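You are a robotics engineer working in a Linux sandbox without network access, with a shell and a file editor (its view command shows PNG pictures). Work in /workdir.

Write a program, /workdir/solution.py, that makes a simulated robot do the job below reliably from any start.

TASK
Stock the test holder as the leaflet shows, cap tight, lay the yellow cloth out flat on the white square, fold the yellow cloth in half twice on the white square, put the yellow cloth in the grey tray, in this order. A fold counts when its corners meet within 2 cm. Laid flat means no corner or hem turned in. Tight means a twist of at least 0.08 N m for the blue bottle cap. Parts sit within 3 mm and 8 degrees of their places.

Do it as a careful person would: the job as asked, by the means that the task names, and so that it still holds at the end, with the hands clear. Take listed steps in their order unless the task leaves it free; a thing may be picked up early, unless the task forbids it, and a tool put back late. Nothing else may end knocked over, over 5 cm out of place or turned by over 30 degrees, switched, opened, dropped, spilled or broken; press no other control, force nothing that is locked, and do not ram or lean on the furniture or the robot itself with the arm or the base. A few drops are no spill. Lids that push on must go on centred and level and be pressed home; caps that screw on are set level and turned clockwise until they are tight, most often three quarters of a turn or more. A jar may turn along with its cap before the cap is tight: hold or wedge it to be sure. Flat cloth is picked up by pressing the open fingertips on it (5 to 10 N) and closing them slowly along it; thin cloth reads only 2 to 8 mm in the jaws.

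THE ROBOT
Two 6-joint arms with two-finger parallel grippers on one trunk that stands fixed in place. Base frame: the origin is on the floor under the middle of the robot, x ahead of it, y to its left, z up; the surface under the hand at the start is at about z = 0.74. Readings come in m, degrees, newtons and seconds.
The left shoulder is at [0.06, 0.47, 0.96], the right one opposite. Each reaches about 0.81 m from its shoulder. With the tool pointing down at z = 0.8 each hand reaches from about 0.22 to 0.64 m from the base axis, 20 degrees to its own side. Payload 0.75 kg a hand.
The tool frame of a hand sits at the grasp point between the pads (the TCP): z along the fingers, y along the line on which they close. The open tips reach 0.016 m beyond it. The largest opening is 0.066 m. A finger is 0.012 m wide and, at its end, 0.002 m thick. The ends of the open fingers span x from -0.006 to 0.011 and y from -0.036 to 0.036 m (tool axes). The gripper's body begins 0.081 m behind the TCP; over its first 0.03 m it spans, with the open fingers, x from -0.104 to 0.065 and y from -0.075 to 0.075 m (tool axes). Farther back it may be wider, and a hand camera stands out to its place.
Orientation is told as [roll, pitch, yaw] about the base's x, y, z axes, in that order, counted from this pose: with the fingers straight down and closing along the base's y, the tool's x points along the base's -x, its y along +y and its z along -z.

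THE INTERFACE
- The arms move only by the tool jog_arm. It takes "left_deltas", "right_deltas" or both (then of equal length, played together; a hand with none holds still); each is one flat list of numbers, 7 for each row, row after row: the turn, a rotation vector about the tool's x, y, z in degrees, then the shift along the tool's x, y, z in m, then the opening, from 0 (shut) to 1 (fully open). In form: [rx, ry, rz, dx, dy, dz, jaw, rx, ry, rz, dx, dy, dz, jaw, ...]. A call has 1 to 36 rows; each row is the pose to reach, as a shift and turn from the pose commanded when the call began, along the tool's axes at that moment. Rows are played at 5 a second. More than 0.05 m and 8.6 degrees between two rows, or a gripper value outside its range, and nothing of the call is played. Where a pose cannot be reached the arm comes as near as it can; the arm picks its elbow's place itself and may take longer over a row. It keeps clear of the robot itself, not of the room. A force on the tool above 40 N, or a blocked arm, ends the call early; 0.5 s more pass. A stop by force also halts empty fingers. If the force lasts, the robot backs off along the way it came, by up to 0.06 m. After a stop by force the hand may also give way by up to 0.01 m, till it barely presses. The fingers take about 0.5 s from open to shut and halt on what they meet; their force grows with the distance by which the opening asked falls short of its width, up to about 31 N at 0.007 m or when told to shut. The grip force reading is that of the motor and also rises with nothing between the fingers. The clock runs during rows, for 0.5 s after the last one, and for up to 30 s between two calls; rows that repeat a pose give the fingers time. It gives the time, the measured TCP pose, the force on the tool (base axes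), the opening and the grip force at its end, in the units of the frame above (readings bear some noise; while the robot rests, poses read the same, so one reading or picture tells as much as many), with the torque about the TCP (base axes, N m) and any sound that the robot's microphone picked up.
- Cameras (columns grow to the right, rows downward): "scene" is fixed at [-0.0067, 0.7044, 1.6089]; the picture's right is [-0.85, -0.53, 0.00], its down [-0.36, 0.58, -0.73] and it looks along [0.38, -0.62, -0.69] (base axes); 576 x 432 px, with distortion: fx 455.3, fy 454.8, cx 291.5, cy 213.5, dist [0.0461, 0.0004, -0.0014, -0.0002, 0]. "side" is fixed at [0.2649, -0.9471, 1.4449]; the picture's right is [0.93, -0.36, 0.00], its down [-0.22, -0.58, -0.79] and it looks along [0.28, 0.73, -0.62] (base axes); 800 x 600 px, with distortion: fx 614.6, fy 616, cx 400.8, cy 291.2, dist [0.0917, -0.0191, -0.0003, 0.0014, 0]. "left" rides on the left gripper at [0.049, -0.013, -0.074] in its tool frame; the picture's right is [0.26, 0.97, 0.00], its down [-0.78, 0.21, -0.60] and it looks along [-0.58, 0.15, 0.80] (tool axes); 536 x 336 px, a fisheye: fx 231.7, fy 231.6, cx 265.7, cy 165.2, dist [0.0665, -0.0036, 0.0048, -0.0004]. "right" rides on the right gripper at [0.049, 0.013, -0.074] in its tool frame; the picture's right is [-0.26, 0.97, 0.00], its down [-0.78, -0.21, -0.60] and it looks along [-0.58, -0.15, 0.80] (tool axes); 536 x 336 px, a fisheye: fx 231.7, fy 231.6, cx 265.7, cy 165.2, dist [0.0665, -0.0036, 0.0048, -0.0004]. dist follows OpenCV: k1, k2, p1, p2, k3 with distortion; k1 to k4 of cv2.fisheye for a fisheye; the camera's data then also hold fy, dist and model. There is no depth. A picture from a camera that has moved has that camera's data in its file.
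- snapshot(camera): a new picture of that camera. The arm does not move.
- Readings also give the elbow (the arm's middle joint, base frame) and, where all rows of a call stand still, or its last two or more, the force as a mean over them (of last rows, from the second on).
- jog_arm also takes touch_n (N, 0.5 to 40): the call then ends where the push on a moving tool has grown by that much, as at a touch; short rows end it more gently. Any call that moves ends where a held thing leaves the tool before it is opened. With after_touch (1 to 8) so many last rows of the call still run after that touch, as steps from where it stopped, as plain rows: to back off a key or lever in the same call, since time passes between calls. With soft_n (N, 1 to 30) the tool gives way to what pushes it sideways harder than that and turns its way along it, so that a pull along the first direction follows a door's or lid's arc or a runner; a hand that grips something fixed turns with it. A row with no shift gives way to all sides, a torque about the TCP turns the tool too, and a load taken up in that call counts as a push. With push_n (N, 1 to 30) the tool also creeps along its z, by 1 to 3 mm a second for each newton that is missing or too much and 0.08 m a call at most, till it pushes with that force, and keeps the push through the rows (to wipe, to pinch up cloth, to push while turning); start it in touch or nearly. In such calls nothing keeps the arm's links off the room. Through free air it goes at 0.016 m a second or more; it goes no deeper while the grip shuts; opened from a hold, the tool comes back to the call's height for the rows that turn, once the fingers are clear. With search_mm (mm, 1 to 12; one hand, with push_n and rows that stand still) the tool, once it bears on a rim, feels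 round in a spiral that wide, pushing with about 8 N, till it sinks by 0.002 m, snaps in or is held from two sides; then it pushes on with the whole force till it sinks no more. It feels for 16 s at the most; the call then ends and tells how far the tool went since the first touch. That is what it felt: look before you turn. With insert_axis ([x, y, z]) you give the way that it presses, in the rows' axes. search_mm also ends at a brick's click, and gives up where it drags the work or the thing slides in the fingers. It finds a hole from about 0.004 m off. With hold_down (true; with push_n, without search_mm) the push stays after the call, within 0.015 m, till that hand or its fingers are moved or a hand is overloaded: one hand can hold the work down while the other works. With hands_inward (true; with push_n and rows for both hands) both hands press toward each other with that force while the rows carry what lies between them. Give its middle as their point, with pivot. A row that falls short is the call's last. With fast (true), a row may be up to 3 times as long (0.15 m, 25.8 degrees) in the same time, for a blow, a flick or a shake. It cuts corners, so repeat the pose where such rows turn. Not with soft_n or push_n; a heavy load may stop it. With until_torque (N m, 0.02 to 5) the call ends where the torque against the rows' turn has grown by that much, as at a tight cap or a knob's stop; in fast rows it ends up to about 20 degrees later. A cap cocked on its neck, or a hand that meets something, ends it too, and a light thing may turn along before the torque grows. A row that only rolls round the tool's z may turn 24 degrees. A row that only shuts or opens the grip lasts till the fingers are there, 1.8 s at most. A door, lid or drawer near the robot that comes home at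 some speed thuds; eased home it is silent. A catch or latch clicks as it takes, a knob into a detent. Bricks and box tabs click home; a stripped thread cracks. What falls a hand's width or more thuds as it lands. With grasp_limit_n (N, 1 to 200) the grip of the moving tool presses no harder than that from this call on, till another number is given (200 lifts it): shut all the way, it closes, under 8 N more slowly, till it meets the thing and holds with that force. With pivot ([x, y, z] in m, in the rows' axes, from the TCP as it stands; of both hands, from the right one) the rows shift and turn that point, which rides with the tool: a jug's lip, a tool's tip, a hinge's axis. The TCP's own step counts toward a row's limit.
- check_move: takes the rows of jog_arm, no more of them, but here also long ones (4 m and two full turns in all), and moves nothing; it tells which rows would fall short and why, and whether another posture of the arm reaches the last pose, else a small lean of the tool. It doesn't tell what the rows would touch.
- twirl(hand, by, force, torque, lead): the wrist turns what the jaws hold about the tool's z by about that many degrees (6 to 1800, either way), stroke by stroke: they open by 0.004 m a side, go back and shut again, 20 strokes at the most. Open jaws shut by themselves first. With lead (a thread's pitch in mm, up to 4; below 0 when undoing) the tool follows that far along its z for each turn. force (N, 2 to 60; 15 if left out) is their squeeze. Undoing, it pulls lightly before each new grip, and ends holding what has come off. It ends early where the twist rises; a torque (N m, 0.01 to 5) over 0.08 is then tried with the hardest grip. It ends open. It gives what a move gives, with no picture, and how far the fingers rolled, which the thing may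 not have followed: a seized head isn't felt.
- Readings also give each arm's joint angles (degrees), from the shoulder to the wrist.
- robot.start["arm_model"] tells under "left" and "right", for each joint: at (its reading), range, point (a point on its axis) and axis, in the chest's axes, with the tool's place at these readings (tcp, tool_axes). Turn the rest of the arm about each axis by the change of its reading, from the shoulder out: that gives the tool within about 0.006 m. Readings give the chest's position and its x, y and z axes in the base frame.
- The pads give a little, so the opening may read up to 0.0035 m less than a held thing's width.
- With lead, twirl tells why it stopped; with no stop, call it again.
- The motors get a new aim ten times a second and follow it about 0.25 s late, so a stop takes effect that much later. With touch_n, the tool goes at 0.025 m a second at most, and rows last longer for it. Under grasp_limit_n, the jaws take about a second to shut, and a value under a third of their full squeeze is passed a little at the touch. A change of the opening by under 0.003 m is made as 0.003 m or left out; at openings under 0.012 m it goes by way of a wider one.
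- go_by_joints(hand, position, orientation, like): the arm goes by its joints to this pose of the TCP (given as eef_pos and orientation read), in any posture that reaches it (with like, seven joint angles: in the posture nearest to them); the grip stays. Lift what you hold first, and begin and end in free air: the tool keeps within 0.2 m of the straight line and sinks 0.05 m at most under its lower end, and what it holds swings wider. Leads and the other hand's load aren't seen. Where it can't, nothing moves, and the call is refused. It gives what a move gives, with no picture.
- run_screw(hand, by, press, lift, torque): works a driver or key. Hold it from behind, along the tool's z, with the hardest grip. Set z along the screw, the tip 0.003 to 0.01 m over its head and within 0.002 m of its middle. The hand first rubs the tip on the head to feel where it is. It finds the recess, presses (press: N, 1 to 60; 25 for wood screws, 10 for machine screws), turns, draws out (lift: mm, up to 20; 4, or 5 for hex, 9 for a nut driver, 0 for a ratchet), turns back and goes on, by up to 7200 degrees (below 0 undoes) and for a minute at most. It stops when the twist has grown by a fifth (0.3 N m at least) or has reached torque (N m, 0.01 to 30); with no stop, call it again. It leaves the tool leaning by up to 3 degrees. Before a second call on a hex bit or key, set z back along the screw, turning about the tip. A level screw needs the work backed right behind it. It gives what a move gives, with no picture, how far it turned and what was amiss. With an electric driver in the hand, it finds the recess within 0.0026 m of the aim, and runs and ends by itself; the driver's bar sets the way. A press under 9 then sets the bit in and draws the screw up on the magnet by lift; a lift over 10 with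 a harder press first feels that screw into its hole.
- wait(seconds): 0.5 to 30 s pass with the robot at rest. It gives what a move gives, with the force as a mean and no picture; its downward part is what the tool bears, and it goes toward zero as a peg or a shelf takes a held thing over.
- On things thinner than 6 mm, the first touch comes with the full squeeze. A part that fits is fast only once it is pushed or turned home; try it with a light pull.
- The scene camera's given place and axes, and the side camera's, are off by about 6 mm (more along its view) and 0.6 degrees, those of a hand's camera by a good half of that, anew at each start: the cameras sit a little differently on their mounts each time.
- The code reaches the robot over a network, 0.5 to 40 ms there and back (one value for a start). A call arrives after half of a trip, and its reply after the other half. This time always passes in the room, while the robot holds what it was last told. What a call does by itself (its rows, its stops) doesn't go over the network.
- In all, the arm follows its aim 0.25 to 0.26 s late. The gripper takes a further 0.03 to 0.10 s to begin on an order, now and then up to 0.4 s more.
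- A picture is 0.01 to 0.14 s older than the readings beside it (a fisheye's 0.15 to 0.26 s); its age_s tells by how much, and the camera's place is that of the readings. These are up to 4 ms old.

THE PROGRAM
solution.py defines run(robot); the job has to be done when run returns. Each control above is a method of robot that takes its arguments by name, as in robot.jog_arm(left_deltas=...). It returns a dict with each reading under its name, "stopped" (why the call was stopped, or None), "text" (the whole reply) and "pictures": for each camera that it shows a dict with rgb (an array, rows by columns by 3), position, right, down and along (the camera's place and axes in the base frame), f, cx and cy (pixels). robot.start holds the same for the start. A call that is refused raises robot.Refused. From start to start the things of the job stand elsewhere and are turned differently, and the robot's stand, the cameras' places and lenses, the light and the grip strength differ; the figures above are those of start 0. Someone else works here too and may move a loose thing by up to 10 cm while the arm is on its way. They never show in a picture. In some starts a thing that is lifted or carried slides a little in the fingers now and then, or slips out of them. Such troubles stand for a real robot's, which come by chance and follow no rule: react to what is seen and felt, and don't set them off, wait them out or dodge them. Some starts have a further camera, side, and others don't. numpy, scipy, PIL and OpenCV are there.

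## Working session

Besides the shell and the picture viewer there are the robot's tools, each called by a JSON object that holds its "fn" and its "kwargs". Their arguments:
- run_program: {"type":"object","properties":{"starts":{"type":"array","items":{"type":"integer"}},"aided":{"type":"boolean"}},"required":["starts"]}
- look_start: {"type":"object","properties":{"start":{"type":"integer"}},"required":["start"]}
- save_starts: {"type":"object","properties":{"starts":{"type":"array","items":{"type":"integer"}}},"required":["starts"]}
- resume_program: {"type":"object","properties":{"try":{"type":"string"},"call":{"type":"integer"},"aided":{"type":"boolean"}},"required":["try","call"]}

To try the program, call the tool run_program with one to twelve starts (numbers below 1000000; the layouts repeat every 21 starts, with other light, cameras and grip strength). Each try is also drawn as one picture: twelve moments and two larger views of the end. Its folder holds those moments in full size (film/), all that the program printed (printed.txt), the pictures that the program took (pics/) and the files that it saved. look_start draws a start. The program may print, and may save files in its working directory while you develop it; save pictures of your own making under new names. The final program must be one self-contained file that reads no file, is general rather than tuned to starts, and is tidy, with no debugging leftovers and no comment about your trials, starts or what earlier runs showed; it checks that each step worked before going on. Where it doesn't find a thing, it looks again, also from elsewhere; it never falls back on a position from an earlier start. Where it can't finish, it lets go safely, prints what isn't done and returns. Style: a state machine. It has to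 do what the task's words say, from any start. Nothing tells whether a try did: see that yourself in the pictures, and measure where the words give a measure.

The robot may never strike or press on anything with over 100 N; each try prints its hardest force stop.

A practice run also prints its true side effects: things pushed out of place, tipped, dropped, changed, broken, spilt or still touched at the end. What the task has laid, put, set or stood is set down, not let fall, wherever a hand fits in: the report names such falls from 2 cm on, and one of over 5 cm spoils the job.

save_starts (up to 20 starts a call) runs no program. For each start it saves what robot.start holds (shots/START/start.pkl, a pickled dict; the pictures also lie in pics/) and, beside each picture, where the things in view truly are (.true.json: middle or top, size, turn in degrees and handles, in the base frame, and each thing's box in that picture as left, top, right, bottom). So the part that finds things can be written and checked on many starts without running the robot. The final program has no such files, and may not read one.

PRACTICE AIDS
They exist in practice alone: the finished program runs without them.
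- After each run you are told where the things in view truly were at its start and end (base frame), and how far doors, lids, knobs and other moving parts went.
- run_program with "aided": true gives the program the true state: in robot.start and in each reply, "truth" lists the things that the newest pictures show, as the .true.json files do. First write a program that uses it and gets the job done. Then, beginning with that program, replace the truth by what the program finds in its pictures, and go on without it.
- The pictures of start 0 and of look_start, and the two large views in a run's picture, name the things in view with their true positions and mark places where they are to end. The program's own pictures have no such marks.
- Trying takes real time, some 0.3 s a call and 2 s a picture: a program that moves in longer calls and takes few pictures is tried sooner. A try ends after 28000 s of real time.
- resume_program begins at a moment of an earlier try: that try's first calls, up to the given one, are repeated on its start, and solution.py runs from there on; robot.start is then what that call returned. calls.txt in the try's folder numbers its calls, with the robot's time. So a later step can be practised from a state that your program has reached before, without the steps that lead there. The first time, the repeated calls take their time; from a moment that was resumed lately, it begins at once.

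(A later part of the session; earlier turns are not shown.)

```bash
cd /workdir && cat src/i_cloth.py | sed -n 1,330p
```

```text
# ---------------------------------------------------------------- seeing the cloth

CLOTH_GRID = Grid([0.18, -0.72], [0.76, 0.54], 0.002)
CLOTH_SIDE = 0.25


def flat(heading):
    return toward(heading)[:2]


class Tip:
    """A pointed place of the cloth's outline, and how much it differs from a corner that lies flat."""

    def __init__(self, point, inward, oddness):
        self.point, self.inward, self.oddness = point, inward, oddness


class Outline:
    """The cloth as seen from above."""

    def __init__(self, views, z):
        grid = CLOTH_GRID
        yellow, seen = np.ones(grid.shape, np.float32), np.zeros(grid.shape, bool)
        for view in views:
            sees, rgb = grid.look(view, z)
            yellow[sees] = np.minimum(yellow[sees], likeness("cloth", rgb))
            seen |= sees
        patches, count = ndimage.label(ndimage.binary_opening((yellow > 0.5) & seen, np.ones((3, 3))))
        sizes = np.bincount(patches.ravel())[1:]
        if not count or sizes.max() * grid.cell ** 2 < 0.003:
            raise Moved("the cloth is not to be seen")
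        self.mask = ndimage.binary_fill_holes(ndimage.binary_closing(patches == 1 + sizes.argmax(), iterations=2))
        self.whole = seen[ndimage.binary_dilation(self.mask, iterations=2)].mean() > 0.998
        self.measure()

    def measure(self):
        grid = CLOTH_GRID
        self.share, self.centre = self.mask.sum() * (grid.cell / CLOTH_SIDE) ** 2, grid.xy[self.mask].mean(0)
        self.inside = (ndimage.distance_transform_edt(self.mask) - ndimage.distance_transform_edt(~self.mask)) * grid.cell
        border = max(cv2.findContours(self.mask.astype(np.uint8), cv2.RETR_EXTERNAL, cv2.CHAIN_APPROX_NONE)[0], key=len)
        self.border = border[:, 0] * grid.cell + grid.low
        self.box = cv2.boxPoints(cv2.minAreaRect(self.border.astype(np.float32))).astype(float)
        self.sides = norm(self.box[1:3] - self.box[:2]) + grid.cell
        self.gaps = norm(self.box[:, None] - self.border).min(1)
        self.tips = self.find_tips()

    def depth_at(self, X):
        return CLOTH_GRID.read(self.inside + 1, X) - 1

    def reach(self, point, heading):
        """How far the cloth goes on from a point."""
        steps = np.arange(0.0, 0.4, 0.001)
        return steps[np.argmax(self.depth_at(point + steps[:, None] * flat(heading)) < 0)]

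    def axis_near(self, heading):
        """The heading along a side of the cloth that comes nearest to a given one."""
        return heading + wrap(4 * (heading_of(self.box[1] - self.box[0]) - heading)) / 4

    def widths(self, heading):
        """The cloth's length along a heading, near its one side, in the middle and near its other side."""
        spots = [self.centre + flat(heading + side) * max(self.reach(self.centre, heading + side) - 0.025, 0) * abs(side) / 90
                 for side in (90, 0, -90)]
        return np.array([self.reach(spot, heading) + self.reach(spot, heading + 180) for spot in spots])

    def folds(self):
        """How many times the cloth is neatly folded in half: 0 if it lies flat, None if it is in disorder."""
        widths = np.array([self.widths(self.axis_near(0) + turn) for turn in (0, 90)])
        halved = widths.mean(1) < 0.75 * CLOTH_SIDE
        least, most = np.where(halved, 0.115, 0.238), np.where(halved, 0.141 if halved.all() else 0.138, 0.27)
        neat = np.all((least < widths.min(1)) & (widths.max(1) < most)) and self.gaps.max() < 0.016
        return int(halved.sum()) if neat and (halved.any() or self.share > 1.0) else None

    def midway(self, point, heading):
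        """The middle of the cloth on a line through a point."""
        return point + flat(heading) * (self.reach(point, heading) - self.reach(point, heading + 180)) / 2

    def find_tips(self):
        lengths = np.r_[0, np.cumsum(norm(np.diff(self.border, axis=0)))]
        border = np.stack([np.interp(np.arange(0, lengths[-1], 0.002), lengths, column) for column in self.border.T], 1)
        smooth, angles = ndimage.gaussian_filter1d(border, 1.0, axis=0, mode="wrap"), []
        for reach in (26, 13):
            back, ahead = (unit(np.roll(smooth, k, 0) - smooth) for k in (reach, -reach))
            inward = unit(back + ahead)
            angles.append(np.where(self.depth_at(smooth + 0.008 * inward) > 0.002,
                                   np.degrees(np.arccos(np.clip(np.sum(back * ahead, 1), -1, 1))), 180))
        sharpest = (angles[1] == ndimage.minimum_filter1d(angles[1], 25, mode="wrap")) & (angles[1] < 150)
        return [Tip(border[k], inward[k], (abs(angles[0][k] - 93) + abs(angles[1][k] - 96)) / 40) for k in np.flatnonzero(sharpest)]

    def spot_near(self, point, closing, opening):
        """The place nearest to a point where both fingertips, closing along a heading, come down on cloth."""
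        spots = CLOTH_GRID.xy[self.mask]
        spots = spots[norm(spots - point) < 0.08]
        half = flat(closing) * opening / 2
        good = np.minimum(self.depth_at(spots + half), self.depth_at(spots - half)) > 0.009
        return spots[good][np.argmin(norm(spots[good] - point))] if good.any() else None

    def hems(self, tried):
        """Pairs of tips that may be the ends of one hem, with a cost for each, the likeliest first.
        Tips at the places that have been tried count as less likely."""
        pairs = []
        for first, second in itertools.combinations(self.tips, 2):
            span = second.point - first.point
            across = (self.border - first.point) @ unit([-span[1], span[0]])
            beyond = min(across.max(), -across.min())
            length = (norm(span) - CLOTH_SIDE) / (0.02 if norm(span) > CLOTH_SIDE else 0.1 - 0.08 * self.share)
            again = sum(norm(tip.point - xy) < 0.06 for tip in (first, second) for xy in tried)
            if norm(span) > 0.12:
                pairs.append((min(first.oddness, 2) + min(second.oddness, 2) + abs(length) + beyond / 0.02 + 1.2 * again, first, second))
        return sorted(pairs, key=lambda pair: pair[0])


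# ---------------------------------------------------------------- handling the cloth

class Pinch:
    """Where a hand takes the cloth; its fingers close across the heading. `inward` leads to more of the cloth."""

    def __init__(self, hands, arm, spot, heading, inward):
        self.arm, self.spot, self.heading, self.inward = arm, spot, heading, at_height(unit(inward), 0.0)
        self.cost, self.pose = hands.pose(arm, hands.point(spot), heading, level=True)
        if self.pose and hands.place.clearance([self.pose], hands.OPENING, cloth=False)[0] < 0.004:
            self.cost, self.pose = np.inf, None


class EdgePinch:
    """Takes all layers at an edge of the folded cloth: one fingertip presses on them, and the other, a little
    lower, scrapes over the bench toward it and pushes them up into a ridge."""

    OUTSIDE, INSIDE, PUSH, DRAG, MOST_TILT = 0.005, 0.04, 6.5, 2.5, 14.0

    def __init__(self, hands, arm, edge, inward, side, thickness):
        self.hands, self.arm, self.inward, self.thickness = hands, arm, toward(inward), thickness
        self.heading, self.sense, self.span = inward + side, -np.sign(side), self.OUTSIDE + self.INSIDE
        self.spot = edge + flat(inward) * self.INSIDE
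        self.cost, self.last = hands.pose(arm, hands.point(self.spot, thickness / 2), self.heading, True, self.tilt_at(0.0))
        self.pose = self.last and self.pose_at(self.span)
        if self.pose and (arm.joints_for(*self.pose) is None or hands.place.clearance([self.pose], self.span, cloth=False)[0] < 0.004):
            self.cost, self.pose = np.inf, None

    def tilt_at(self, opening):
        return self.sense * min(np.degrees(np.arctan2(self.thickness, opening + 0.002)), self.MOST_TILT)

    def pose_at(self, opening):
        (p, R), tip = self.last, self.hands.point(self.spot, self.thickness / 2)
        T = rotation(toward(self.heading) * np.radians(self.tilt_at(opening) - self.tilt_at(0.0)))
        return tip + T @ (p - tip) - self.inward * opening / 2, T @ R

    def push_at(self, opening, drag):
        q = self.arm.joints_for(*self.pose_at(opening), margin=-9.0)
        return self.arm.command_to_push(q, self.inward * drag - UP * self.PUSH)

    def take(self):
        hands, arm = self.hands, self.arm
        hands.place.park(hands.place.other(arm))
        hands.approach({arm: (self.pose[0] + UP * 0.06, self.pose[1])}, self.span)
        hands.shift({arm: self.pose}, UP * 0.004, step=0.015)
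        play({arm: [self.push_at(self.span, 0.0)]})
        note("down", (hands.tip(arm) - at_height(self.spot, hands.place.bench) + self.inward * self.span / 2) * 1e3)
        while True:
            openings = np.r_[np.linspace(arm.opening, 0.0, 2 + int(arm.opening / 0.004))[1:], 0.0]
            if play({arm: [self.push_at(opening, self.DRAG) for opening in openings]}, 0.0):
                break
            arm.check_stop()
            arm.jaw = arm.opening / arm.MAX_OPENING
        arm.grip(0.0, rows=2)
        note("shut", (hands.tip(arm) - at_height(self.spot, hands.place.bench)) * 1e3, arm.opening, arm.squeeze)


class Hands:
    """Handles cloth, with one hand or with both side by side."""

    OPENING, PUSH, THINNEST = 0.046, 4.0, 0.001
    TIP, TIP_WIDTH = np.array([0.004, 0.0, 0.016]), 0.0085

    def __init__(self, place):
        self.place = place

    def point(self, xy, height=0.0):
        return at_height(xy, self.place.bench + height)

    def pose(self, arm, tip, heading, level, tilt=0.0):
        """The cost and the pose that bring the fingertips to a point, closing across a heading. If `level`, the
        line between them is tilted about that heading by no more than the given angle."""
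        best, way = (np.inf, None), heading if level else arm.heading_to(tip)
        steepest = 55 + 29 * ramp(tip[2] - self.place.bench, 0.03, 0.12)
        for lean in np.arange(steepest, -40 if level else 0, -2):
            R = tool_axes(way, lean, heading - way)
            if R[2, 0] > np.sin(np.radians(steepest - 14)) and steepest < 70:
                continue
            R = rotation(toward(heading) * np.radians(tilt)) @ R
            p = tip - R @ self.TIP + UP * abs(R[2, 0]) * self.TIP_WIDTH / 2
            q = arm.joints_for(p, R)
            cost = np.inf if q is None else arm.strain(q) + (lean / 45) ** 2 + 0.2 - 0.9 * R[:, 2] @ toward(arm.heading_to(tip))
            if cost < best[0]:
                best = cost, (p, R)
        return best

    def tip(self, arm):
        p, R = arm.pose
        return p + R @ self.TIP

    def pinches(self, arm, outline, point, heading):
        """The ways to pinch the cloth near a point, the best first; it is best with the given heading."""
        ways = []
        for change in (0, 22, -22, 45, -45, 68, -68, 90):
            spot = outline.spot_near(point, heading + change + 90, self.OPENING)
            for flip in (0, 180) if spot is not None else ():
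                ways.append(Pinch(self, arm, spot, heading + change + flip, spot - point))
                ways[-1].cost += abs(change) / 25 + (norm(spot - point) - self.OPENING / 2 - 0.01) / 0.02
        return sorted((pinch for pinch in ways if pinch.pose), key=lambda pinch: pinch.cost)

    def approach(self, poses, opening):
        """Take each hand to a pose, whichever has to go first."""
        for attempt in range(4):
            try:
                for arm in list(poses)[::(-1) ** attempt]:
                    self.place.travel(arm, poses[arm], opening=opening)
                return
            except Blocked:
                if attempt == 3:
                    raise
                if attempt > 0:
                    self.place.park_both()

    def lead(self, ways, **options):
        """Lead the hands through their poses, and on to the last even if the cloth slips."""
        while not move(ways, **options):
            for arm in ways:
                arm.check_stop()
            arm, way = next(iter(ways.items()))
            nearest = int(np.argmin([norm(p - arm.pose[0]) for p, _ in way]))
            note("lead stopped", arm.reply["stopped"][8:40], [(a.opening, a.squeeze) for a in ways])
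            ways = {arm: way[nearest:] for arm, way in ways.items()}

    def shift(self, poses, vector, **options):
        self.lead({arm: [(p + vector, R)] for arm, (p, R) in poses.items()}, **options)

    def nip(self, poses, opening):
        """Press the open fingertips on the cloth, close them slowly along it and lift them a little."""
        self.shift(poses, UP * 0.003, step=0.015)
        pushes = {arm: [arm.command_to_push(arm.joints_for(*pose, margin=-9.0), -UP * self.PUSH)] for arm, pose in poses.items()}
        play(pushes)
        while not play({arm: push * (1 + int(max(arm.opening for arm in poses) / 0.004)) for arm, push in pushes.items()}, 0.0):
            for arm in poses:
                arm.check_stop()
                arm.jaw = arm.opening / arm.MAX_OPENING
        self.shift(poses, UP * 0.012, step=0.006, rest=2)
        note("took", opening, [(arm.hand[0], arm.opening) for arm in poses])

    def take(self, pinches, retry):
        """Pinch the cloth up with each hand; one that comes up empty may try again with a wider span."""
        poses = {pinch.arm: pinch.pose for pinch in pinches}
        if len(poses) == 1:
            self.place.park(self.place.other(*poses))
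        self.approach({arm: (p + UP * 0.06, R) for arm, (p, R) in poses.items()}, self.OPENING)
        self.nip(poses, self.OPENING)
        for pinch in pinches if retry else ():
            arm, (p, R) = pinch.arm, pinch.pose
            if arm.opening < self.THINNEST and arm.joints_for(p + pinch.inward * 0.01, R) is not None:
                arm.move([(p + UP * 0.03, R)])
                arm.grip(self.OPENING + 0.012)
                self.nip({arm: (p + pinch.inward * 0.01, R)}, self.OPENING + 0.012)
        if min(arm.opening for arm in poses) < self.THINNEST:
            self.open_out(poses)
            raise Moved("the fingers did not get hold of the cloth")

    def open_out(self, poses, ends=None):
        """Open the fingertips lightly pressed down, which flattens what they pinched; they may glide on meanwhile."""
        def at(share, *heights):
            return {arm: [(p + UP * height, R) for height in heights for p, R in [between(pose, (ends or poses)[arm], share)]]
                    for arm, pose in poses.items()}

        self.lead(at(0.0, -0.006), step=0.005)
        self.lead(at(0.15, -0.006), step=0.012, opening=0.014)
        self.lead(at(0.55, -0.006), step=0.006, rest=0 if ends else 4, opening=self.OPENING + 0.003)
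        if ends:
            self.lead(at(1.0, -0.006), step=0.008)
        self.lead(at(0.9, 0.015, 0.06), step=0.02)

    def stretch(self):
        """Draw the hands apart until the cloth between them is taut. Gives their distance."""
        left, right = arms = self.place.arms
        poses, span = [arm.pose for arm in arms], self.tip(left) - self.tip(right)
        for more in np.arange(0.016, 0.33 - norm(span), 0.016):
            self.lead({arm: [(p + unit(span) * more * share, R)] for arm, (p, R), share in zip(arms, poses, (0.5, -0.5))})
            short = norm(span) + more - norm(self.tip(left) - self.tip(right))
            if short > 0.011 or min(left.opening, right.opening) < self.THINNEST:
                break
        note("stretch", round(norm(span), 3), round(norm(self.tip(left) - self.tip(right)), 3), left.opening, right.opening)
        return norm(self.tip(left) - self.tip(right))

    def look(self, centre, z=0.003):
        """The cloth's outline, seen from both sides if it can be."""
        place, views, stands = self.place, [], {}
        for arm in place.arms:
            side = np.sign(arm.chain.shoulder[1])
            way = np.array([centre[0] - 0.08, centre[1] + 0.19 * side, 0.0]) - at_height(arm.chain.shoulder, 0.0)
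            if norm(way) < 0.66:
                stands[arm] = at_height(arm.chain.shoulder + unit(way) * np.clip(norm(way), 0.28, 0.52), place.bench + 0.28)
            else:
                place.park(arm)
        for lean in (8, 32):
            self.approach({arm: (p, tool_axes(heading_of(centre - p[:2]) - 12 * np.sign(arm.chain.shoulder[1]), lean))
                           for arm, p in stands.items()}, Arm.MAX_OPENING)
            views += [place.look(arm) for arm in stands]
        note(views=views)
        return Outline(views, place.bench + z)

    def find(self, spots, z):
        """The cloth's whole outline, looked for at one place after another."""
        for spot in spots:
            with contextlib.suppress(Moved):
                outline = self.look(spot, z)
                return outline if outline.whole else self.look(outline.centre, z)
        raise Moved("the cloth is not to be seen")


class Course:
    """A way to take the cloth with one hand or two, carry it, and lay it down so that it trails behind them.

    A station is the point between the hands, its height, the share of the turn that they have made, and maybe a tilt.
    """

    def __init__(self, hands, pinches, turn):
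        self.hands, self.pinches, self.turn = hands, pinches, turn
        self.here = np.mean([pinch.spot for pinch in pinches], 0)
        self.width = 2 * norm(pinches[0].spot - self.here)
        self.cost = sum(pinch.cost for pinch in pinches) + abs(turn) / 100
```

```bash
cd /workdir && cat src/i_cloth.py | sed -n 331,620p
```

```text
    def ways(self, stations, width):
        """Each hand's poses at some stations, and the cost of the worst of them."""
        hands, ways, worst = self.hands, {pinch.arm: [] for pinch in self.pinches}, 0.0
        for (xy, height, share, *tilt), pinch in itertools.product(stations, self.pinches):
            aside = about("z", self.turn * share) @ at_height(unit(pinch.spot - self.here), 0.0) * width / 2
            cost, pose = hands.pose(pinch.arm, hands.point(xy, height) + aside, pinch.heading + self.turn * share,
                                    height < 0.035 or bool(tilt), *tilt)
            if pose is None:
                return None, np.inf
            ways[pinch.arm].append(pose)
            worst = max(worst, cost)
        return ways, worst

    def works(self, ways, starts):
        """Whether the hands can go through their poses, clear of things and of each other."""
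        if not ways or min(self.hands.place.clearance(way, self.hands.OPENING, cloth=False).min() for way in ways.values()) < 0.002:
            return False
        counts = np.max([arm.rows_needed(way, 0.05, starts[arm]) for arm, way in ways.items()], axis=0)
        paths = [arm.path_through(way, counts, starts[arm]) for arm, way in ways.items()]
        if any(path is None for path in paths):
            return False
        return len(ways) == 1 or min(Arm.gap_to(*ways, *pair) for pair in zip(*paths)) > 0.015

    def rate(self, stations, width=None):
        """Add the cost of going through some stations; it is endless where that cannot be done."""
        ways, cost = self.ways([(self.here, 0.001, 0.0)] + stations, width or self.width) if self.cost < np.inf else (None, 0)
        self.cost += cost if self.works(ways, {pinch.arm: pinch.pose for pinch in self.pinches}) else np.inf

    def follow(self, stations, width, step):
        self.hands.lead(self.ways(stations, width)[0], step=step)
        note(*["slipped"] * int(min(pinch.arm.opening for pinch in self.pinches) < self.hands.THINNEST))

    def poses_at(self, station, width):
        return {arm: way[0] for arm, way in self.ways([station], width)[0].items()}

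    @staticmethod
    def best(courses, what, most=4):
        """The cheapest of the first few courses that can be run."""
        usable = list(itertools.islice((course for course in courses if course.cost < np.inf), most))
        if not usable:
            raise Failed(f"the hands find no way to {what}")
        return min(usable, key=lambda course: course.cost)


class Draw(Course):
    """Draws the cloth by its edge along a heading to a point. The strip beyond the fingers hangs down, so they
    stay above it, land with a step back, and open as they glide on: then it is not turned under."""

    GLIDE, BACK_STEP = 0.065, 0.012

    def landing(self, edge, heading, aside=0.0):
        self.way = flat(heading)
        self.end = edge - self.way * (self.hands.OPENING / 2 + 0.004)
        self.touch = self.end - self.way * self.GLIDE - [0.0, aside]
        return [(self.touch + self.way * self.BACK_STEP, 0.032, 1.0), (self.touch, 0.003, 1.0)]

    def glide_end(self):
        return [(self.end, 0.0, 1.0)]

    def let_go(self, width):
        self.hands.open_out(self.poses_at((self.touch, 0.0, 1.0), width), self.poses_at(*self.glide_end(), width))


class Tow(Draw):
    """Draws the cloth over the bench by one tip, which also pulls it out to its length."""

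    def __init__(self, hands, pinch, end):
        heading = heading_of(end - pinch.spot)
        super().__init__(hands, [pinch], np.clip(wrap(heading + 180 - heading_of(pinch.inward)), -45, 45))
        landing = self.landing(end, heading)
        run = self.touch - self.here
        self.stations = [(self.here, 0.04, 0.0), (self.here + 0.45 * run, np.clip(norm(run) / 2, 0.04, 0.1), 0.5)] + landing
        self.rate(self.stations + self.glide_end())

    @classmethod
    def plan(cls, hands, outline, goal, tried):
        way, options = unit(goal - outline.centre), []
        for arm, tip in itertools.product(hands.place.arms, outline.tips):
            end = goal + way * 0.15
            end = end - flat(arm.heading_to(end)) * max(arm.distance_to(end) - 0.66, 0)
            gain = min((tip.point - outline.centre) @ way, 0.1) + 0.5 * (end - goal) @ way
            cost = 0.3 * tip.oddness - gain / 0.02 + 2 * sum(norm(tip.point - xy) < 0.04 for xy in tried)
            if arm.distance_to(tip.point) < 0.74 and (end - tip.point) @ way > 0.06:
                options += [(cost + pinch.cost, pinch, end) for pinch in hands.pinches(arm, outline, tip.point, heading_of(tip.inward) + 90)[:4]]
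        return cls.best((cls(hands, pinch, end) for _, pinch, end in sorted(options, key=lambda option: option[0])), "get at the cloth", 1)

    def run(self):
        self.hands.take(self.pinches, retry=True)
        self.follow(self.stations, 0.0, 0.03)
        self.let_go(0.0)


class Lay(Draw):
    """Lifts the cloth by two tips, stretches it between the hands, and lays it down round a point."""

    HEIGHT = 0.27

    def __init__(self, hands, outline, pinches, middle):
        span = pinches[0].spot - pinches[1].spot
        super().__init__(hands, pinches, wrap(90 - heading_of(span)))
        heading = 180 if (outline.centre - self.here) @ flat(-self.turn) > 0 else 0
        aloft = np.array([middle[0] - 0.02, min(middle[1], 0.2)])
        self.rise = [(self.here, 0.05, 0.0), (0.7 * self.here + 0.3 * aloft, 0.16, 0.3), (aloft, self.HEIGHT - 0.02, 1.0)]
        for run, aside in ((0.26, 0.0), (0.24, 0.0), (0.23, 0.005), (0.22, 0.01), (0.21, 0.015)):
            landing = self.landing(middle + flat(heading) * CLOTH_SIDE / 2, heading, aside)
            start = self.touch - self.way * run - [0.0, 2 * aside]
            start[0] = np.clip(start[0], 0.26, 0.61)
            self.fall = [(start, self.HEIGHT, 1.0), (start + self.way * 0.015, 0.205, 1.0)] + landing
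            if self.ways(self.fall + [(self.touch + [0.0, 0.003], 0.0, 1.0)], max(self.width, 0.2))[0]:
                break
        self.rate(self.rise + self.fall + self.glide_end(), max(self.width, 0.2))

    @classmethod
    def plan(cls, hands, outline, tips, middle):
        options = []
        for ends in (tips, tips[::-1]):
            along = heading_of(ends[0].point - ends[1].point)
            if abs(wrap(90 - along)) < 125:
                options += itertools.product(*(hands.pinches(arm, outline, tip.point, along)[:5] for arm, tip in zip(hands.place.arms, ends)))
        options = [pair for pair in sorted(options, key=lambda pair: pair[0].cost + pair[1].cost)
                   if Arm.gap_to(*hands.place.arms, *(pinch.arm.joints_for(*pinch.pose) for pinch in pair)) > 0.02]
        return cls.best((cls(hands, outline, pair, middle) for pair in options[:10]), "lay the cloth down", 1)

    def run(self):
        hands = self.hands
        hands.take(self.pinches, retry=True)
        self.follow(self.rise, self.width, 0.035)
        width = hands.stretch() + 0.002
        if not self.works(self.ways(self.fall + self.glide_end(), width)[0], {arm: arm.pose for arm in hands.place.arms}):
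            width = max(self.width, 0.2)
        self.follow(self.fall[:-1], width, 0.028)
        self.follow(self.fall[-1:], width, 0.01)
        self.let_go(width)


class Spreading:
    """Chooses the steps that lead to a flat cloth on the square. It is opened up where both hands reach it well."""

    def __init__(self, hands):
        self.hands, self.tried = hands, []
        square = hands.place.square.origin[:2]
        self.home = np.array([min(square[0], 0.45), min(square[1] - 0.05, 0.04)])
        for share in np.linspace(0, 1, 5):
            self.aim = square - [0.02 * share, 0.006 + 0.016 * share]
            if hands.pose(hands.place.arms[1], hands.point(self.aim - [0.0, 0.1]), 90, True)[1]:
                break

    def best_lay(self, outline):
        """The likeliest way to lay the cloth out by one of its hems, and where it will then lie."""
        best = np.inf, None, None
        for cost, *tips in outline.hems(self.tried)[:5]:
            if cost > min(best[0] - 1, 7):
                break
            for middle in [self.aim] * int(cost < 2.2 and outline.share > 0.7) + [self.home]:
                with contextlib.suppress(Failed):
                    lay = Lay.plan(self.hands, outline, tips, middle)
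                    best = min(best, (cost + 0.4 * lay.cost - 0.5 * (middle is self.aim), lay, middle), key=lambda option: option[0])
                    break
        return best[1:]

    def step(self, outline):
        """Do the next step. Gives where the cloth should then be."""
        course, middle = self.best_lay(outline) if norm(outline.centre - self.home) < 0.13 or outline.share > 0.6 else (None, None)
        if course is None:
            middle = self.home if norm(outline.centre - self.home) > 0.05 else self.home + [0.0, 0.08]
            course = Tow.plan(self.hands, outline, middle, self.tried)
        note(course=course)
        self.tried += [pinch.spot for pinch in course.pinches]
        course.run()
        self.tried = [self.hands.tip(pinch.arm)[:2] for pinch in course.pinches]
        return middle


class Fold(Course):
    """Lifts the cloth along its middle, so that its halves hang together, and lays them down along a heading."""

    def __init__(self, hands, pinches, turn, heading, edge):
        super().__init__(hands, pinches, turn)
        self.way, hang = flat(heading), CLOTH_SIDE / 2 - hands.OPENING / 2
        self.end = edge - self.way * hands.OPENING / 2
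        start = self.end - self.way * (hang + 0.06)
        self.rise = [(self.here, 0.03, 0.0), (self.here, hang + 0.02, 0.0), (start, hang + 0.03, 1.0)]
        self.fall = [(self.end - self.way * 0.02, 0.024, 1.0), (self.end, 0.01, 1.0)]
        self.leave = [(self.end + self.way * ahead, height, 1.0) for ahead, height in ((0.01, 0.01), (0.028, 0.01), (0.028, 0.06))]
        self.rate(self.rise + self.fall + self.leave)

    @classmethod
    def first(cls, hands, outline, middle):
        """Both hands take the ends of the fold line; the fold comes to lie toward the robot."""
        along, choices = outline.axis_near(0), []
        for arm, side in zip(hands.place.arms, (along + 90, along - 90)):
            spot = outline.midway(outline.centre + flat(side) * (outline.reach(outline.centre, side) - 0.025), along)
            spot = spot + flat(side) * (min(outline.reach(spot + flat(along) * hands.OPENING * half, side) for half in (0.5, -0.5)) - 0.012)
            choices.append([Pinch(hands, arm, spot, side + change + flip, -flat(side)) for change in (0, 8, -8, 16, -16) for flip in (0, 180)])
            for pinch in choices[-1]:
                pinch.cost += abs(wrap(2 * (pinch.heading - side))) / 24
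        pairs = sorted(itertools.product(*choices), key=lambda pair: pair[0].cost + pair[1].cost)
        edge = middle - [CLOTH_SIDE / 2 - 0.005, 0.0]
        return cls.best((cls(hands, pair, -along, 180, edge) for pair in pairs[:12]), "fold the cloth", 2)

    def run(self):
        hands = self.hands
        hands.take(self.pinches, retry=False)
        self.follow(self.rise, self.width + 0.004, 0.02)
        self.follow(self.fall, self.width + 0.004, 0.018)
        hands.lead(self.ways(self.leave[:1], self.width + 0.004)[0], opening=0.02)
        hands.lead(self.ways(self.leave[1:], self.width + 0.004)[0], step=0.012)


class Flip(Course):
    """Takes one end of the once folded cloth and lays it over on the other."""

    THICKNESS, OFF_MIDDLE, SHORT, OPENING = 0.0014, 0.012, 0.002, 0.03

    def __init__(self, hands, pinch, edge, length, turn):
        super().__init__(hands, [pinch], turn)
        end = length - pinch.INSIDE - self.SHORT

        def stations(*rows, share=0.0):
            return [(edge + pinch.inward[:2] * run, height, share, tilt * pinch.sense) for run, height, tilt in rows]

        self.over = stations((pinch.INSIDE, 0.012, 12), (pinch.INSIDE + 0.03, 0.05, 12), (length / 2, 0.068, 10))
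        self.down = stations((end - 0.035, 0.048, 4), (end - 0.008, 0.022, 4), (end, 0.008, 4))
        self.leave = stations((end + 0.008, 0.008, 4), (end + 0.01, 0.009, 4))
        self.leave += stations((end + 0.055, 0.009, 4), (end + 0.055, 0.07, 4), share=1.0)
        self.rate(self.over + self.down + self.leave)

    @classmethod
    def plan(cls, hands, outline):
        along = outline.axis_near(-90)
        middle = outline.midway(outline.centre, along + 90) + flat(along + 90) * cls.OFF_MIDDLE
        back, ahead = outline.reach(middle, along + 180), outline.reach(middle, along)
        edge = middle - flat(along) * back
        pinches = [EdgePinch(hands, arm, edge, along, side, cls.THICKNESS) for arm in hands.place.arms for side in (90, -90)]
        return cls.best((cls(hands, pinch, edge, back + ahead, turn) for turn in (0, -12, -25) for pinch in pinches), "fold the cloth again", 2)

    def run(self):
        hands, pinch = self.hands, self.pinches[0]
        pinch.take()
        self.follow(self.over, 0.0, 0.015)
        note(snap=pinch.arm)
        self.follow(self.down, 0.0, 0.012)
        hands.lead(self.ways(self.leave[:1], 0.0)[0], opening=self.OPENING)
        hands.lead(self.ways(self.leave[1:3], 0.0)[0], step=0.008)
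        hands.lead(self.ways(self.leave[3:], 0.0)[0], step=0.02)


class Stow(Course):
    """Takes the folded cloth by an edge, and lays it into the tray along a heading, the same side up."""

    THICKNESS = 0.0016

    def __init__(self, hands, pinch, length, heading):
        super().__init__(hands, [pinch], wrap(heading + 180 - heading_of(pinch.inward)))
        inward, way, hang, tilt = pinch.inward[:2], flat(heading), length - pinch.INSIDE, pinch.tilt_at(0.0)
        tray = hands.place.tray.origin[:2]
        rim, end = tray - way * Tray.HALF, tray + way * (length / 2 - pinch.INSIDE + 0.003)
        self.rise = [(self.here, 0.012, 0.0, tilt), (self.here + inward * 0.012, 0.05, 0.0, tilt / 2)]
        self.carry = [(self.here + inward * 0.01 - [0.0, 0.07], 0.05, 0.3), (rim - way * 0.18, 0.05, 1.0)]
        self.fall = [(rim - way * 0.05, 0.055, 1.0), (rim + way * 0.02, 0.055, 1.0), (end - way * 0.02, 0.03, 1.0), (end, 0.014, 1.0)]
        self.leave = [(end + way * 0.012, 0.009, 1.0), (end + way * 0.012, 0.07, 1.0)]
        self.rate(self.rise + self.carry + self.fall + self.leave)

    @classmethod
    def plan(cls, hands, outline):
        arm = min(hands.place.arms, key=lambda arm: arm.distance_to(hands.place.tray.origin))
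        inward, heading = outline.axis_near(0), wrap(4 * heading_of(hands.place.tray.axes[:, 0])) / 4 - 90
        options = []
        for aside in (0.0, 0.008, 0.016, 0.024):
            middle = outline.midway(outline.centre, inward + 90) - flat(inward + 90) * aside
            back, ahead = outline.reach(middle, inward + 180), outline.reach(middle, inward)
            for side in (90, -90):
                pinch = EdgePinch(hands, arm, middle - flat(inward) * back, inward, side, cls.THICKNESS)
                pinch.cost += aside / 0.01
                options += [(pinch, back + ahead, heading)] * bool(pinch.pose)
        options.sort(key=lambda option: option[0].cost)
        return cls.best((cls(hands, *option) for option in options), "reach the tray")

    def run(self):
        hands, pinch = self.hands, self.pinches[0]
        pinch.take()
        self.follow(self.rise, 0.0, 0.012)
        note(snap=pinch.arm)
        self.follow(self.carry, 0.0, 0.025)
        self.follow(self.fall, 0.0, 0.012)
        hands.lead(self.ways(self.leave[:1], 0.0)[0], opening=0.04, rest=3)
        hands.lead(self.ways(self.leave[1:], 0.0)[0], step=0.015)
```

```bash
cd /workdir && cat src/j_job.py exp/dbg.py tools/plans.py
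```

```text
# ---------------------------------------------------------------- the job

class Job:
    """The state machine. Each state does one step, checks it, and gives the state that follows.

    survey -> choose_part -> pick_up -> (set_down | seat | put_cap_on -> tighten_cap) -> check_part -> choose_part ...
    -> inspect_cloth -> (spread | fold | fold_again | stow) -> inspect_cloth ... -> check_holder -> finish

    A fault in any state leads to recover, and from there to a new look at the bench or at the cloth.
    """

    MOST_SURVEYS, MOST_CLOTH_LOOKS = 12, 40
    SURVEY_SHIFTS = np.array([[0.0, 0.0, 0.0], [-0.02, 0.04, 0.01], [0.01, -0.04, 0.02]])

    def __init__(self, robot):
        self.place = Workplace(robot)
        self.hands = Hands(self.place)
        self.goal = self.carry = self.spreading = self.outline = self.cloth_at = None
        self.cap_tight = self.stowed = False
        self.folds = -1
        self.surveys = self.misses = self.cloth_looks = 0

    def run(self):
        state = self.survey
        while state:
            note(state=state)
            try:
                state = state()
            except Exception as fault:
                print(f"{state.__name__.replace('_', ' ')}: {fault}")
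                note(fault=fault)
                state = self.recover

    def open_goals(self):
        return [goal for goal in self.place.goals if goal not in self.place.seated or goal.shape is CAP and not self.cap_tight]

    @property
    def stocked(self):
        return bool(self.place.goals) and not self.open_goals()

    # ---- the holder

    def survey(self):
        place = self.place
        if self.surveys == self.MOST_SURVEYS:
            return self.finish
        self.surveys += 1
        views = place.look_round(self.SURVEY_SHIFTS[(self.surveys - 1) % len(self.SURVEY_SHIFTS)])
        if not place.calibrated:
            place.calibrate(views)
        place.find_fixtures(views)
        place.take_stock(views)
        self.cap_tight &= place.goals[1] in place.seated
        self.spreading = self.spreading or Spreading(self.hands)
        if place.heap.any():
            self.cloth_at = np.median(BENCH_GRID.xy[place.heap > 0], axis=0)
        note(survey=self)
        return self.choose_part

    def choose_part(self):
        """Plan the next carry for the first part of the leaflet that is not yet in its place."""
        place = self.place
        if self.stocked:
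            return self.inspect_cloth
        self.goal = goal = self.open_goals()[0]
        if goal in place.seated:
            place.seated.remove(goal)
            place.loose.append(Body(CAP, goal.at(0.002)))
        parts = sorted((part for part in place.loose if part.shape is goal.shape), key=lambda part: norm(part.middle - goal.foot))
        for spare_cloth, part in itertools.product((True, False) if self.misses else (True,), parts):
            with contextlib.suppress(Failed):
                self.carry = Carry(place, Planner(place, part, goal, spare_cloth).next_transfer())
                note(carry=self.carry)
                return self.pick_up
        self.misses += 1
        print(f"the {goal.shape.name} is " + ("out of reach" if parts else "not to be seen"))
        return self.survey if self.misses % 2 else self.uncover

    def uncover(self):
        """Draw the cloth aside, for a part may lie under it or too near it."""
        outline, home = self.hands.find(self.cloth_spots(), 0.003), self.spreading.home
        Tow.plan(self.hands, outline, home if norm(outline.centre - home) > 0.12 else home - [0.06, 0.22], []).run()
        return self.survey

    def pick_up(self):
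        transfer = self.carry.transfer
        self.carry.pick_up()
        self.misses = 0
        if transfer.target is not self.goal:
            return self.set_down
        if self.goal.shape is not CAP:
            return self.seat
        return self.tighten_cap if norm(transfer.part.foot - self.goal.foot) < 0.003 else self.put_cap_on

    def set_down(self):
        self.carry.set_down()
        return self.choose_part

    def seat(self):
        self.carry.seat()
        return self.check_part

    def put_cap_on(self):
        self.carry.set_on_bottle()
        return self.tighten_cap

    def tighten_cap(self):
        self.carry.held = None
        self.cap_tight = Capping(self.place, self.carry.arm).tighten()
        self.carry.let_go()
        return self.check_part

    def check_part(self):
        if not self.place.sits([self.place.look(self.carry.arm)], self.goal):
            raise Moved(f"the {self.goal.shape.name} is not seen in its place")
        self.place.seated.append(self.goal)
        if self.goal.shape is CAP and not self.cap_tight:
            raise Failed("the cap is not tight yet")
        return self.choose_part

    # ---- the cloth

    def cloth_spots(self):
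        square, tray = self.place.square.origin[:2], self.place.tray.origin[:2]
        return [spot for spot in (self.cloth_at, (square + tray) / 2, square, tray) if spot is not None]

    def inspect_cloth(self):
        """See what stage the cloth has reached. Each fold counts only if the stage before it was seen on the square."""
        place = self.place
        if self.cloth_looks == self.MOST_CLOTH_LOOKS:
            return self.finish
        self.cloth_looks += 1
        place.heap[:] = 0.0
        self.outline = outline = self.hands.find(self.cloth_spots(), 0.003 + 0.002 * max(self.folds, 0))
        self.cloth_at, folds, corners = outline.centre, outline.folds(), self.hands.point(outline.box)
        on_square = np.abs(place.square.own(corners)[:, :2]).max() < Square.HALF + 0.012
        note(outline=outline, job=self)
        if folds == self.folds == 2:
            self.stowed = np.abs(place.tray.own(corners)[:, :2]).max() < Tray.HALF + 0.004
            return self.check_holder if self.stowed else self.stow
        self.stowed = False
        if folds is not None and folds <= self.folds + 1 and on_square:
            self.folds = folds
            return (self.fold, self.fold_again, self.stow)[folds]
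        self.folds = -1
        return self.spread

    def spread(self):
        self.cloth_at = self.spreading.step(self.outline)
        return self.inspect_cloth

    def fold(self):
        return self.follow(Fold.first(self.hands, self.outline, self.spreading.aim), self.outline.centre - [0.05, 0.0])

    def fold_again(self):
        return self.follow(Flip.plan(self.hands, self.outline), self.outline.centre - [0.0, 0.06])

    def stow(self):
        self.place.find_tray()
        return self.follow(Stow.plan(self.hands, self.outline), self.place.tray.origin[:2])

    def follow(self, course, end):
        note(course=course)
        course.run()
        self.cloth_at = end
        return self.inspect_cloth

    # ---- the end

    def check_holder(self):
        place = self.place
        views = place.look_at(place.holder.origin)
        place.seated = [goal for goal in place.goals if place.sits(views, goal)]
        return self.finish if self.stocked else self.survey

    def put_down(self):
        if self.carry and self.carry.held:
                self.carry.put_back()
            self.carry.held = None
        for arm in self.place.arms:
                self.place.free(arm)

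    def recover(self):
        self.put_down()
        return self.inspect_cloth if self.stocked else self.survey

    def finish(self):
        self.put_down()
            self.place.park_both()
        steps = {"stock the test holder": self.place.goals and len(self.place.seated) == len(self.place.goals),
                 "tighten the cap": self.cap_tight, "lay the cloth out flat": self.folds >= 0,
                 "fold the cloth twice": self.folds == 2, "put the cloth in the tray": self.stowed}
        left = [step for step, done in steps.items() if not done]
        print("Not done: " + ", ".join(left) if left else "The job is done.")


def run(robot):
    Job(robot).run()


# ---- dev harness
import pickle, traceback, os, re, sys, time
np.set_printoptions(precision=3,suppress=True,linewidth=190,legacy='1.25') if int(np.__version__.split('.')[0])>1 else np.set_printoptions(precision=3,suppress=True,linewidth=190)
class Rec:
    def __init__(s,robot):
        s._r=robot; s.start=robot.start; s.Refused=robot.Refused; s.log=[]; s.tag=''; s.things={}; s.t=0; s.see(robot.start)
    def see(s,r):
        s.t=r.get('t',s.t)
        if r.get('truth') and r.get('pictures'): s.truth=r['truth']
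    def __getattr__(s,name):
        if name=='truth': return None
        f=getattr(s._r,name)
        def call(**kw):
            try: r=f(**kw)
            except s.Refused as e:
                s.log.append((name,kw,{'refused':str(e)},s.tag)); raise
            q=dict(r); q['pictures']={c:{k:(cv2.imencode('.png',v)[1] if k=='rgb' else v) for k,v in p.items()} for c,p in r.get('pictures',{}).items()}
            if name!='snapshot' and not q['pictures']: q.pop('truth',None)
            s.see(r); s.log.append((name,kw,q,s.tag)); return r
        return call
    def save(s): pickle.dump((s.start,s.log),open('log.pkl','wb'))
D=type('D',(),dict(rb=None,views=[],shots=[],job=None,states=[]))
def thing(name):
    r=[t for t in D.rb.truth or [] if t['name']==name]
    return r[0] if r else None
def mm(x): return (np.array(x)*1e3).round().astype(int).tolist()
def cloth_truth():
    c=thing('yellow cloth')
    if not c: return None
    C=np.array(c['own_corners']); d=sorted(norm(C[i]-C[j]) for i in range(4) for j in range(i)); e=sorted(norm((C[i]-C[j])[:2]) for i in range(4) for j in range(i))
    return 'open',c['lies_open'],'top',mm(c['top_z']-.74),'d3',mm(d),'dxy',mm(e),'z',mm(C[:,2]-.74)
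def snapshot_job(job):
    """all that is needed to go on from here in a resumed run"""
    W=job.place; b=lambda x:(x.shape.name,x.foot,x.axis)
    return dict(x=W.estimate.x,cov=W.estimate.cov,bench=W.bench,clutter=W.clutter.astype(np.float16),heap=W.heap.astype(np.float16),bare=W.bare,fix=[(k.origin,k.axes) for k in (W.holder,W.tray,W.square)],
        loose=[b(x) for x in W.loose],seated=[W.goals.index(g) for g in W.seated],jaws=[a.jaw for a in W.arms],commands=[(a.command,a.astray) for a in W.arms],tried=list(job.spreading.tried),
        job={k:getattr(job,k) for k in ('cap_tight','stowed','folds','surveys','misses','cloth_looks','cloth_at')})
def restore(job,c):
    W=job.place; W.estimate.x,W.estimate.cov=c['x'],c['cov']; W.calibrated=True
    for a in W.arms: a.offsets=W.estimate[a.hand+' joints']
    W.bench,W.clutter,W.heap,W.bare=c['bench'],c['clutter'].astype(float),c['heap'].astype(float),c['bare']
    W.holder,W.tray,W.square=[k(*v) for k,v in zip((Holder,Tray,Square),c['fix'])]
    W.loose=[Body({s.name:s for s in GRIP_HEIGHT}[n],f_,a_) for n,f_,a_ in c['loose']]
    W.goals=W.holder.stock(); W.seated=[W.goals[k] for k in c['seated']]
    job.__dict__.update(c['job']); job.spreading=Spreading(job.hands); job.spreading.tried=list(c['tried'])
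def note(*a,views=None,state=None,fault=None,survey=None,carry=None,course=None,outline=None,job=None,snap=None):
    rb=D.rb
    if a: print('     ',*a)
    if views: D.views=views
    if state:
        rb.tag=state.__name__; J=state.__self__
        if rb.tag in ('choose_part','inspect_cloth','survey') and J.spreading:
            D.states.append((len(rb.log)+D.base,round(rb.t,1),rb.tag,snapshot_job(J)))
    if fault: print('FAULT',len(rb.log)+D.base,[(a.hand[0],a.reply['stopped'][:70]) for a in D.job.place.arms if a.reply.get('stopped')]); (isinstance(fault,Failed) or traceback.print_exc(file=sys.stdout))
    if survey:
        W=survey.place; print(len(rb.log)+D.base,rb.t,'SURVEY bench',round(W.bench,4),'sq',mm(W.square.origin[:2]),'aim',mm(survey.spreading.aim),'tray',mm(W.tray.origin[:2]),'seated',len(W.seated),' '.join(f"{b.shape.name}{mm(b.middle)}{round(angle_between(b.axis,UP)) or ''}" for b in W.loose).replace(', ',','))
    if carry:
        T=carry.transfer; print(len(rb.log)+D.base,rb.t,T.part.shape.name,T.arm.hand,mm(T.part.middle),'direct' if T.target is D.job.goal else mm(T.target.middle),'lean',[round(angle_between(x[1][:,2],-UP)) for x in (T.pick,T.place)],'askew',round(abs(90-angle_between(T.part.axis,T.pick[1][:,1]))))
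    if course:
        C=course; print('  ',type(C).__name__,round(C.cost,1),[(p.arm.hand[0],mm(p.spot),round(wrap(p.heading))) for p in C.pinches],'turn',round(C.turn),'way',getattr(C,'way',''))
        if D.shots: D.shots[-1]['marks']+=[(p.spot,p.heading) for p in C.pinches]
    if snap: t=rb.tag; rb.tag='snap'; rb.snapshot(camera=snap.hand); rb.tag=t
    if outline:
        O=outline; a=O.axis_near(0); W=job.place
        print(len(rb.log)+D.base,rb.t,'CLOTH',O.folds(),round(O.share,2),'' if O.whole else 'PART',mm(O.centre),round(a),mm(O.widths(a)),mm(O.widths(a+90)),'gaps',mm(O.gaps),'sq',mm(np.abs(W.square.own(at_height(O.box,0))[:,:2]).max()),'tray',mm(np.abs(W.tray.own(at_height(O.box,0))[:,:2]).max()),'\n    true',*cloth_truth() or '')
        g=CLOTH_GRID; tot=np.zeros(g.shape+(3,)); w=np.zeros(g.shape)
        for v in D.views:
            seen,rgb=g.look(v,W.bench+.003); k=(0.3/norm(at_height(g.xy[seen],.74)-v.t))**8; tot[seen]+=rgb*k[:,None]; w[seen]+=k
        D.shots.append(dict(im=np.clip(tot/(w[...,None]+1e-9),0,255).astype(np.uint8),border=O.border,centre=O.centre,area=O.share,true=thing('yellow cloth'),call=len(rb.log)+D.base,marks=[],mask=O.mask))
    if state and os.path.exists('/workdir/exp/stop.txt'):
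        try: stop=eval(open('/workdir/exp/stop.txt').read() or 'False',dict(globals(),J=state.__self__,S=state.__name__,t=rb.t))
        except Exception: stop=False
        if stop: print('STOPPED'); raise KeyboardInterrupt
def run(robot):
    sys.stdout=open('out.txt','w',buffering=1); D.rb=rb=Rec(robot); D.base=0; st=int(re.search(r'start(\d+)',os.getcwd()).group(1))
    try:
        if robot.start['t']>1:
            import glob
            for f in sorted(glob.glob(f'/workdir/runs/*_start{st}/states.pkl'),reverse=True):
                start,S=pickle.load(open(f,'rb')); m=[x for x in S if abs(x[1]-robot.start['t'])<0.06]
                if m: break
            D.base,_,name,c=m[0]; rb.start=start; D.job=job=Job(rb); restore(job,c); r=rb.wait(seconds=0.5)
            for a,j,(cmd,astray) in zip(job.place.arms,c['jaws'],c['commands']): a.read(r); a.jaw,a.command,a.astray=j,cmd,astray
            print('RESUMED',f,name); first=getattr(job,name); survey=job.survey
            def once(): del job.survey; return first
            once.__self__=job; job.survey=once
        else: D.job=job=Job(rb)
        job.run()
    except BaseException: traceback.print_exc(file=sys.stdout,limit=0 if isinstance(sys.exc_info()[1],KeyboardInterrupt) else None)
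    finally:
        print('END',len(rb.log)+D.base,rb.t); rb.save(); pickle.dump(D.shots,open('shots.pkl','wb')); pickle.dump((dict(rb.start),D.states),open('states.pkl','wb'))
import sys; sys.path.insert(0,'/workdir/tools')
from dev import *
def rect(c,w,h,yaw=0):
    o=(at_height(CLOTH_GRID.xy-c,0)@about('z',yaw))[...,:2]; O=Outline.__new__(Outline); O.mask=(np.abs(o)<[w/2,h/2]).all(-1); O.whole=True; O.measure(); return O
def prep(run):
    s,A,E,C,V=cal_views(run); W=workplace(run); W.goals=W.holder.stock(); W.map_bench([v for v in V if v.tag=='survey'][:19]); W.seated=list(W.goals); W.loose=[]; W.heap[:]=0
    return W
def cost(f):
    try: C=f(); return f"{C.cost:.1f}{''.join(p.arm.hand[0] for p in C.pinches) if len(C.pinches)==1 else ''}"
    except Failed as e: return 'NO'
if __name__=='__main__':
  for run in sys.argv[1:]:
    W=prep(run); H=Hands(W); S=Spreading(H); sq=W.square.origin[:2]; aim=S.aim
    W.look_from=lambda arm,poses:[arm.joints_for(*p) is not None for p in poses]
    print(run,'sq',sq*1e3,'aim',(aim-sq)*1e3,'look',W.look_at(W.tray.origin),W.look_at(W.holder.origin))
    O=rect(S.home,.256,.256); near=[t for t in O.tips if t.point[0]<O.centre[0]]; far=[t for t in O.tips if t.point[0]>O.centre[0]]
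    print('   lay',cost(lambda:Lay.plan(H,O,near,aim)),cost(lambda:Lay.plan(H,O,far,aim)),'again',end=' ')
    O=rect(aim+[.008,0],.256,.256); near=[t for t in O.tips if t.point[0]<O.centre[0]]; far=[t for t in O.tips if t.point[0]>O.centre[0]]
    print(*[cost(lambda:Lay.plan(H,O,h,g)) for h in (near,far) for g in (aim,S.home)])
    D=[(0,0,0),(.01,0,0),(.01,.008,3),(.01,.008,-3),(-.008,-.008,0)]
    print('   fold',*[cost(lambda:Fold.first(H,rect(aim+d[:2],.256,.256,d[2]),aim)) for d in D],end=' ')
    print('   flip',*[cost(lambda:Flip.plan(H,rect(aim+d[:2]-[.055,0],.128,.258,d[2]))) for d in D],end=' ')
    print('   stow',*[cost(lambda:Stow.plan(H,rect(aim+d[:2]-[.055,.062],.132,.132,d[2]))) for d in D],flush=True)
```

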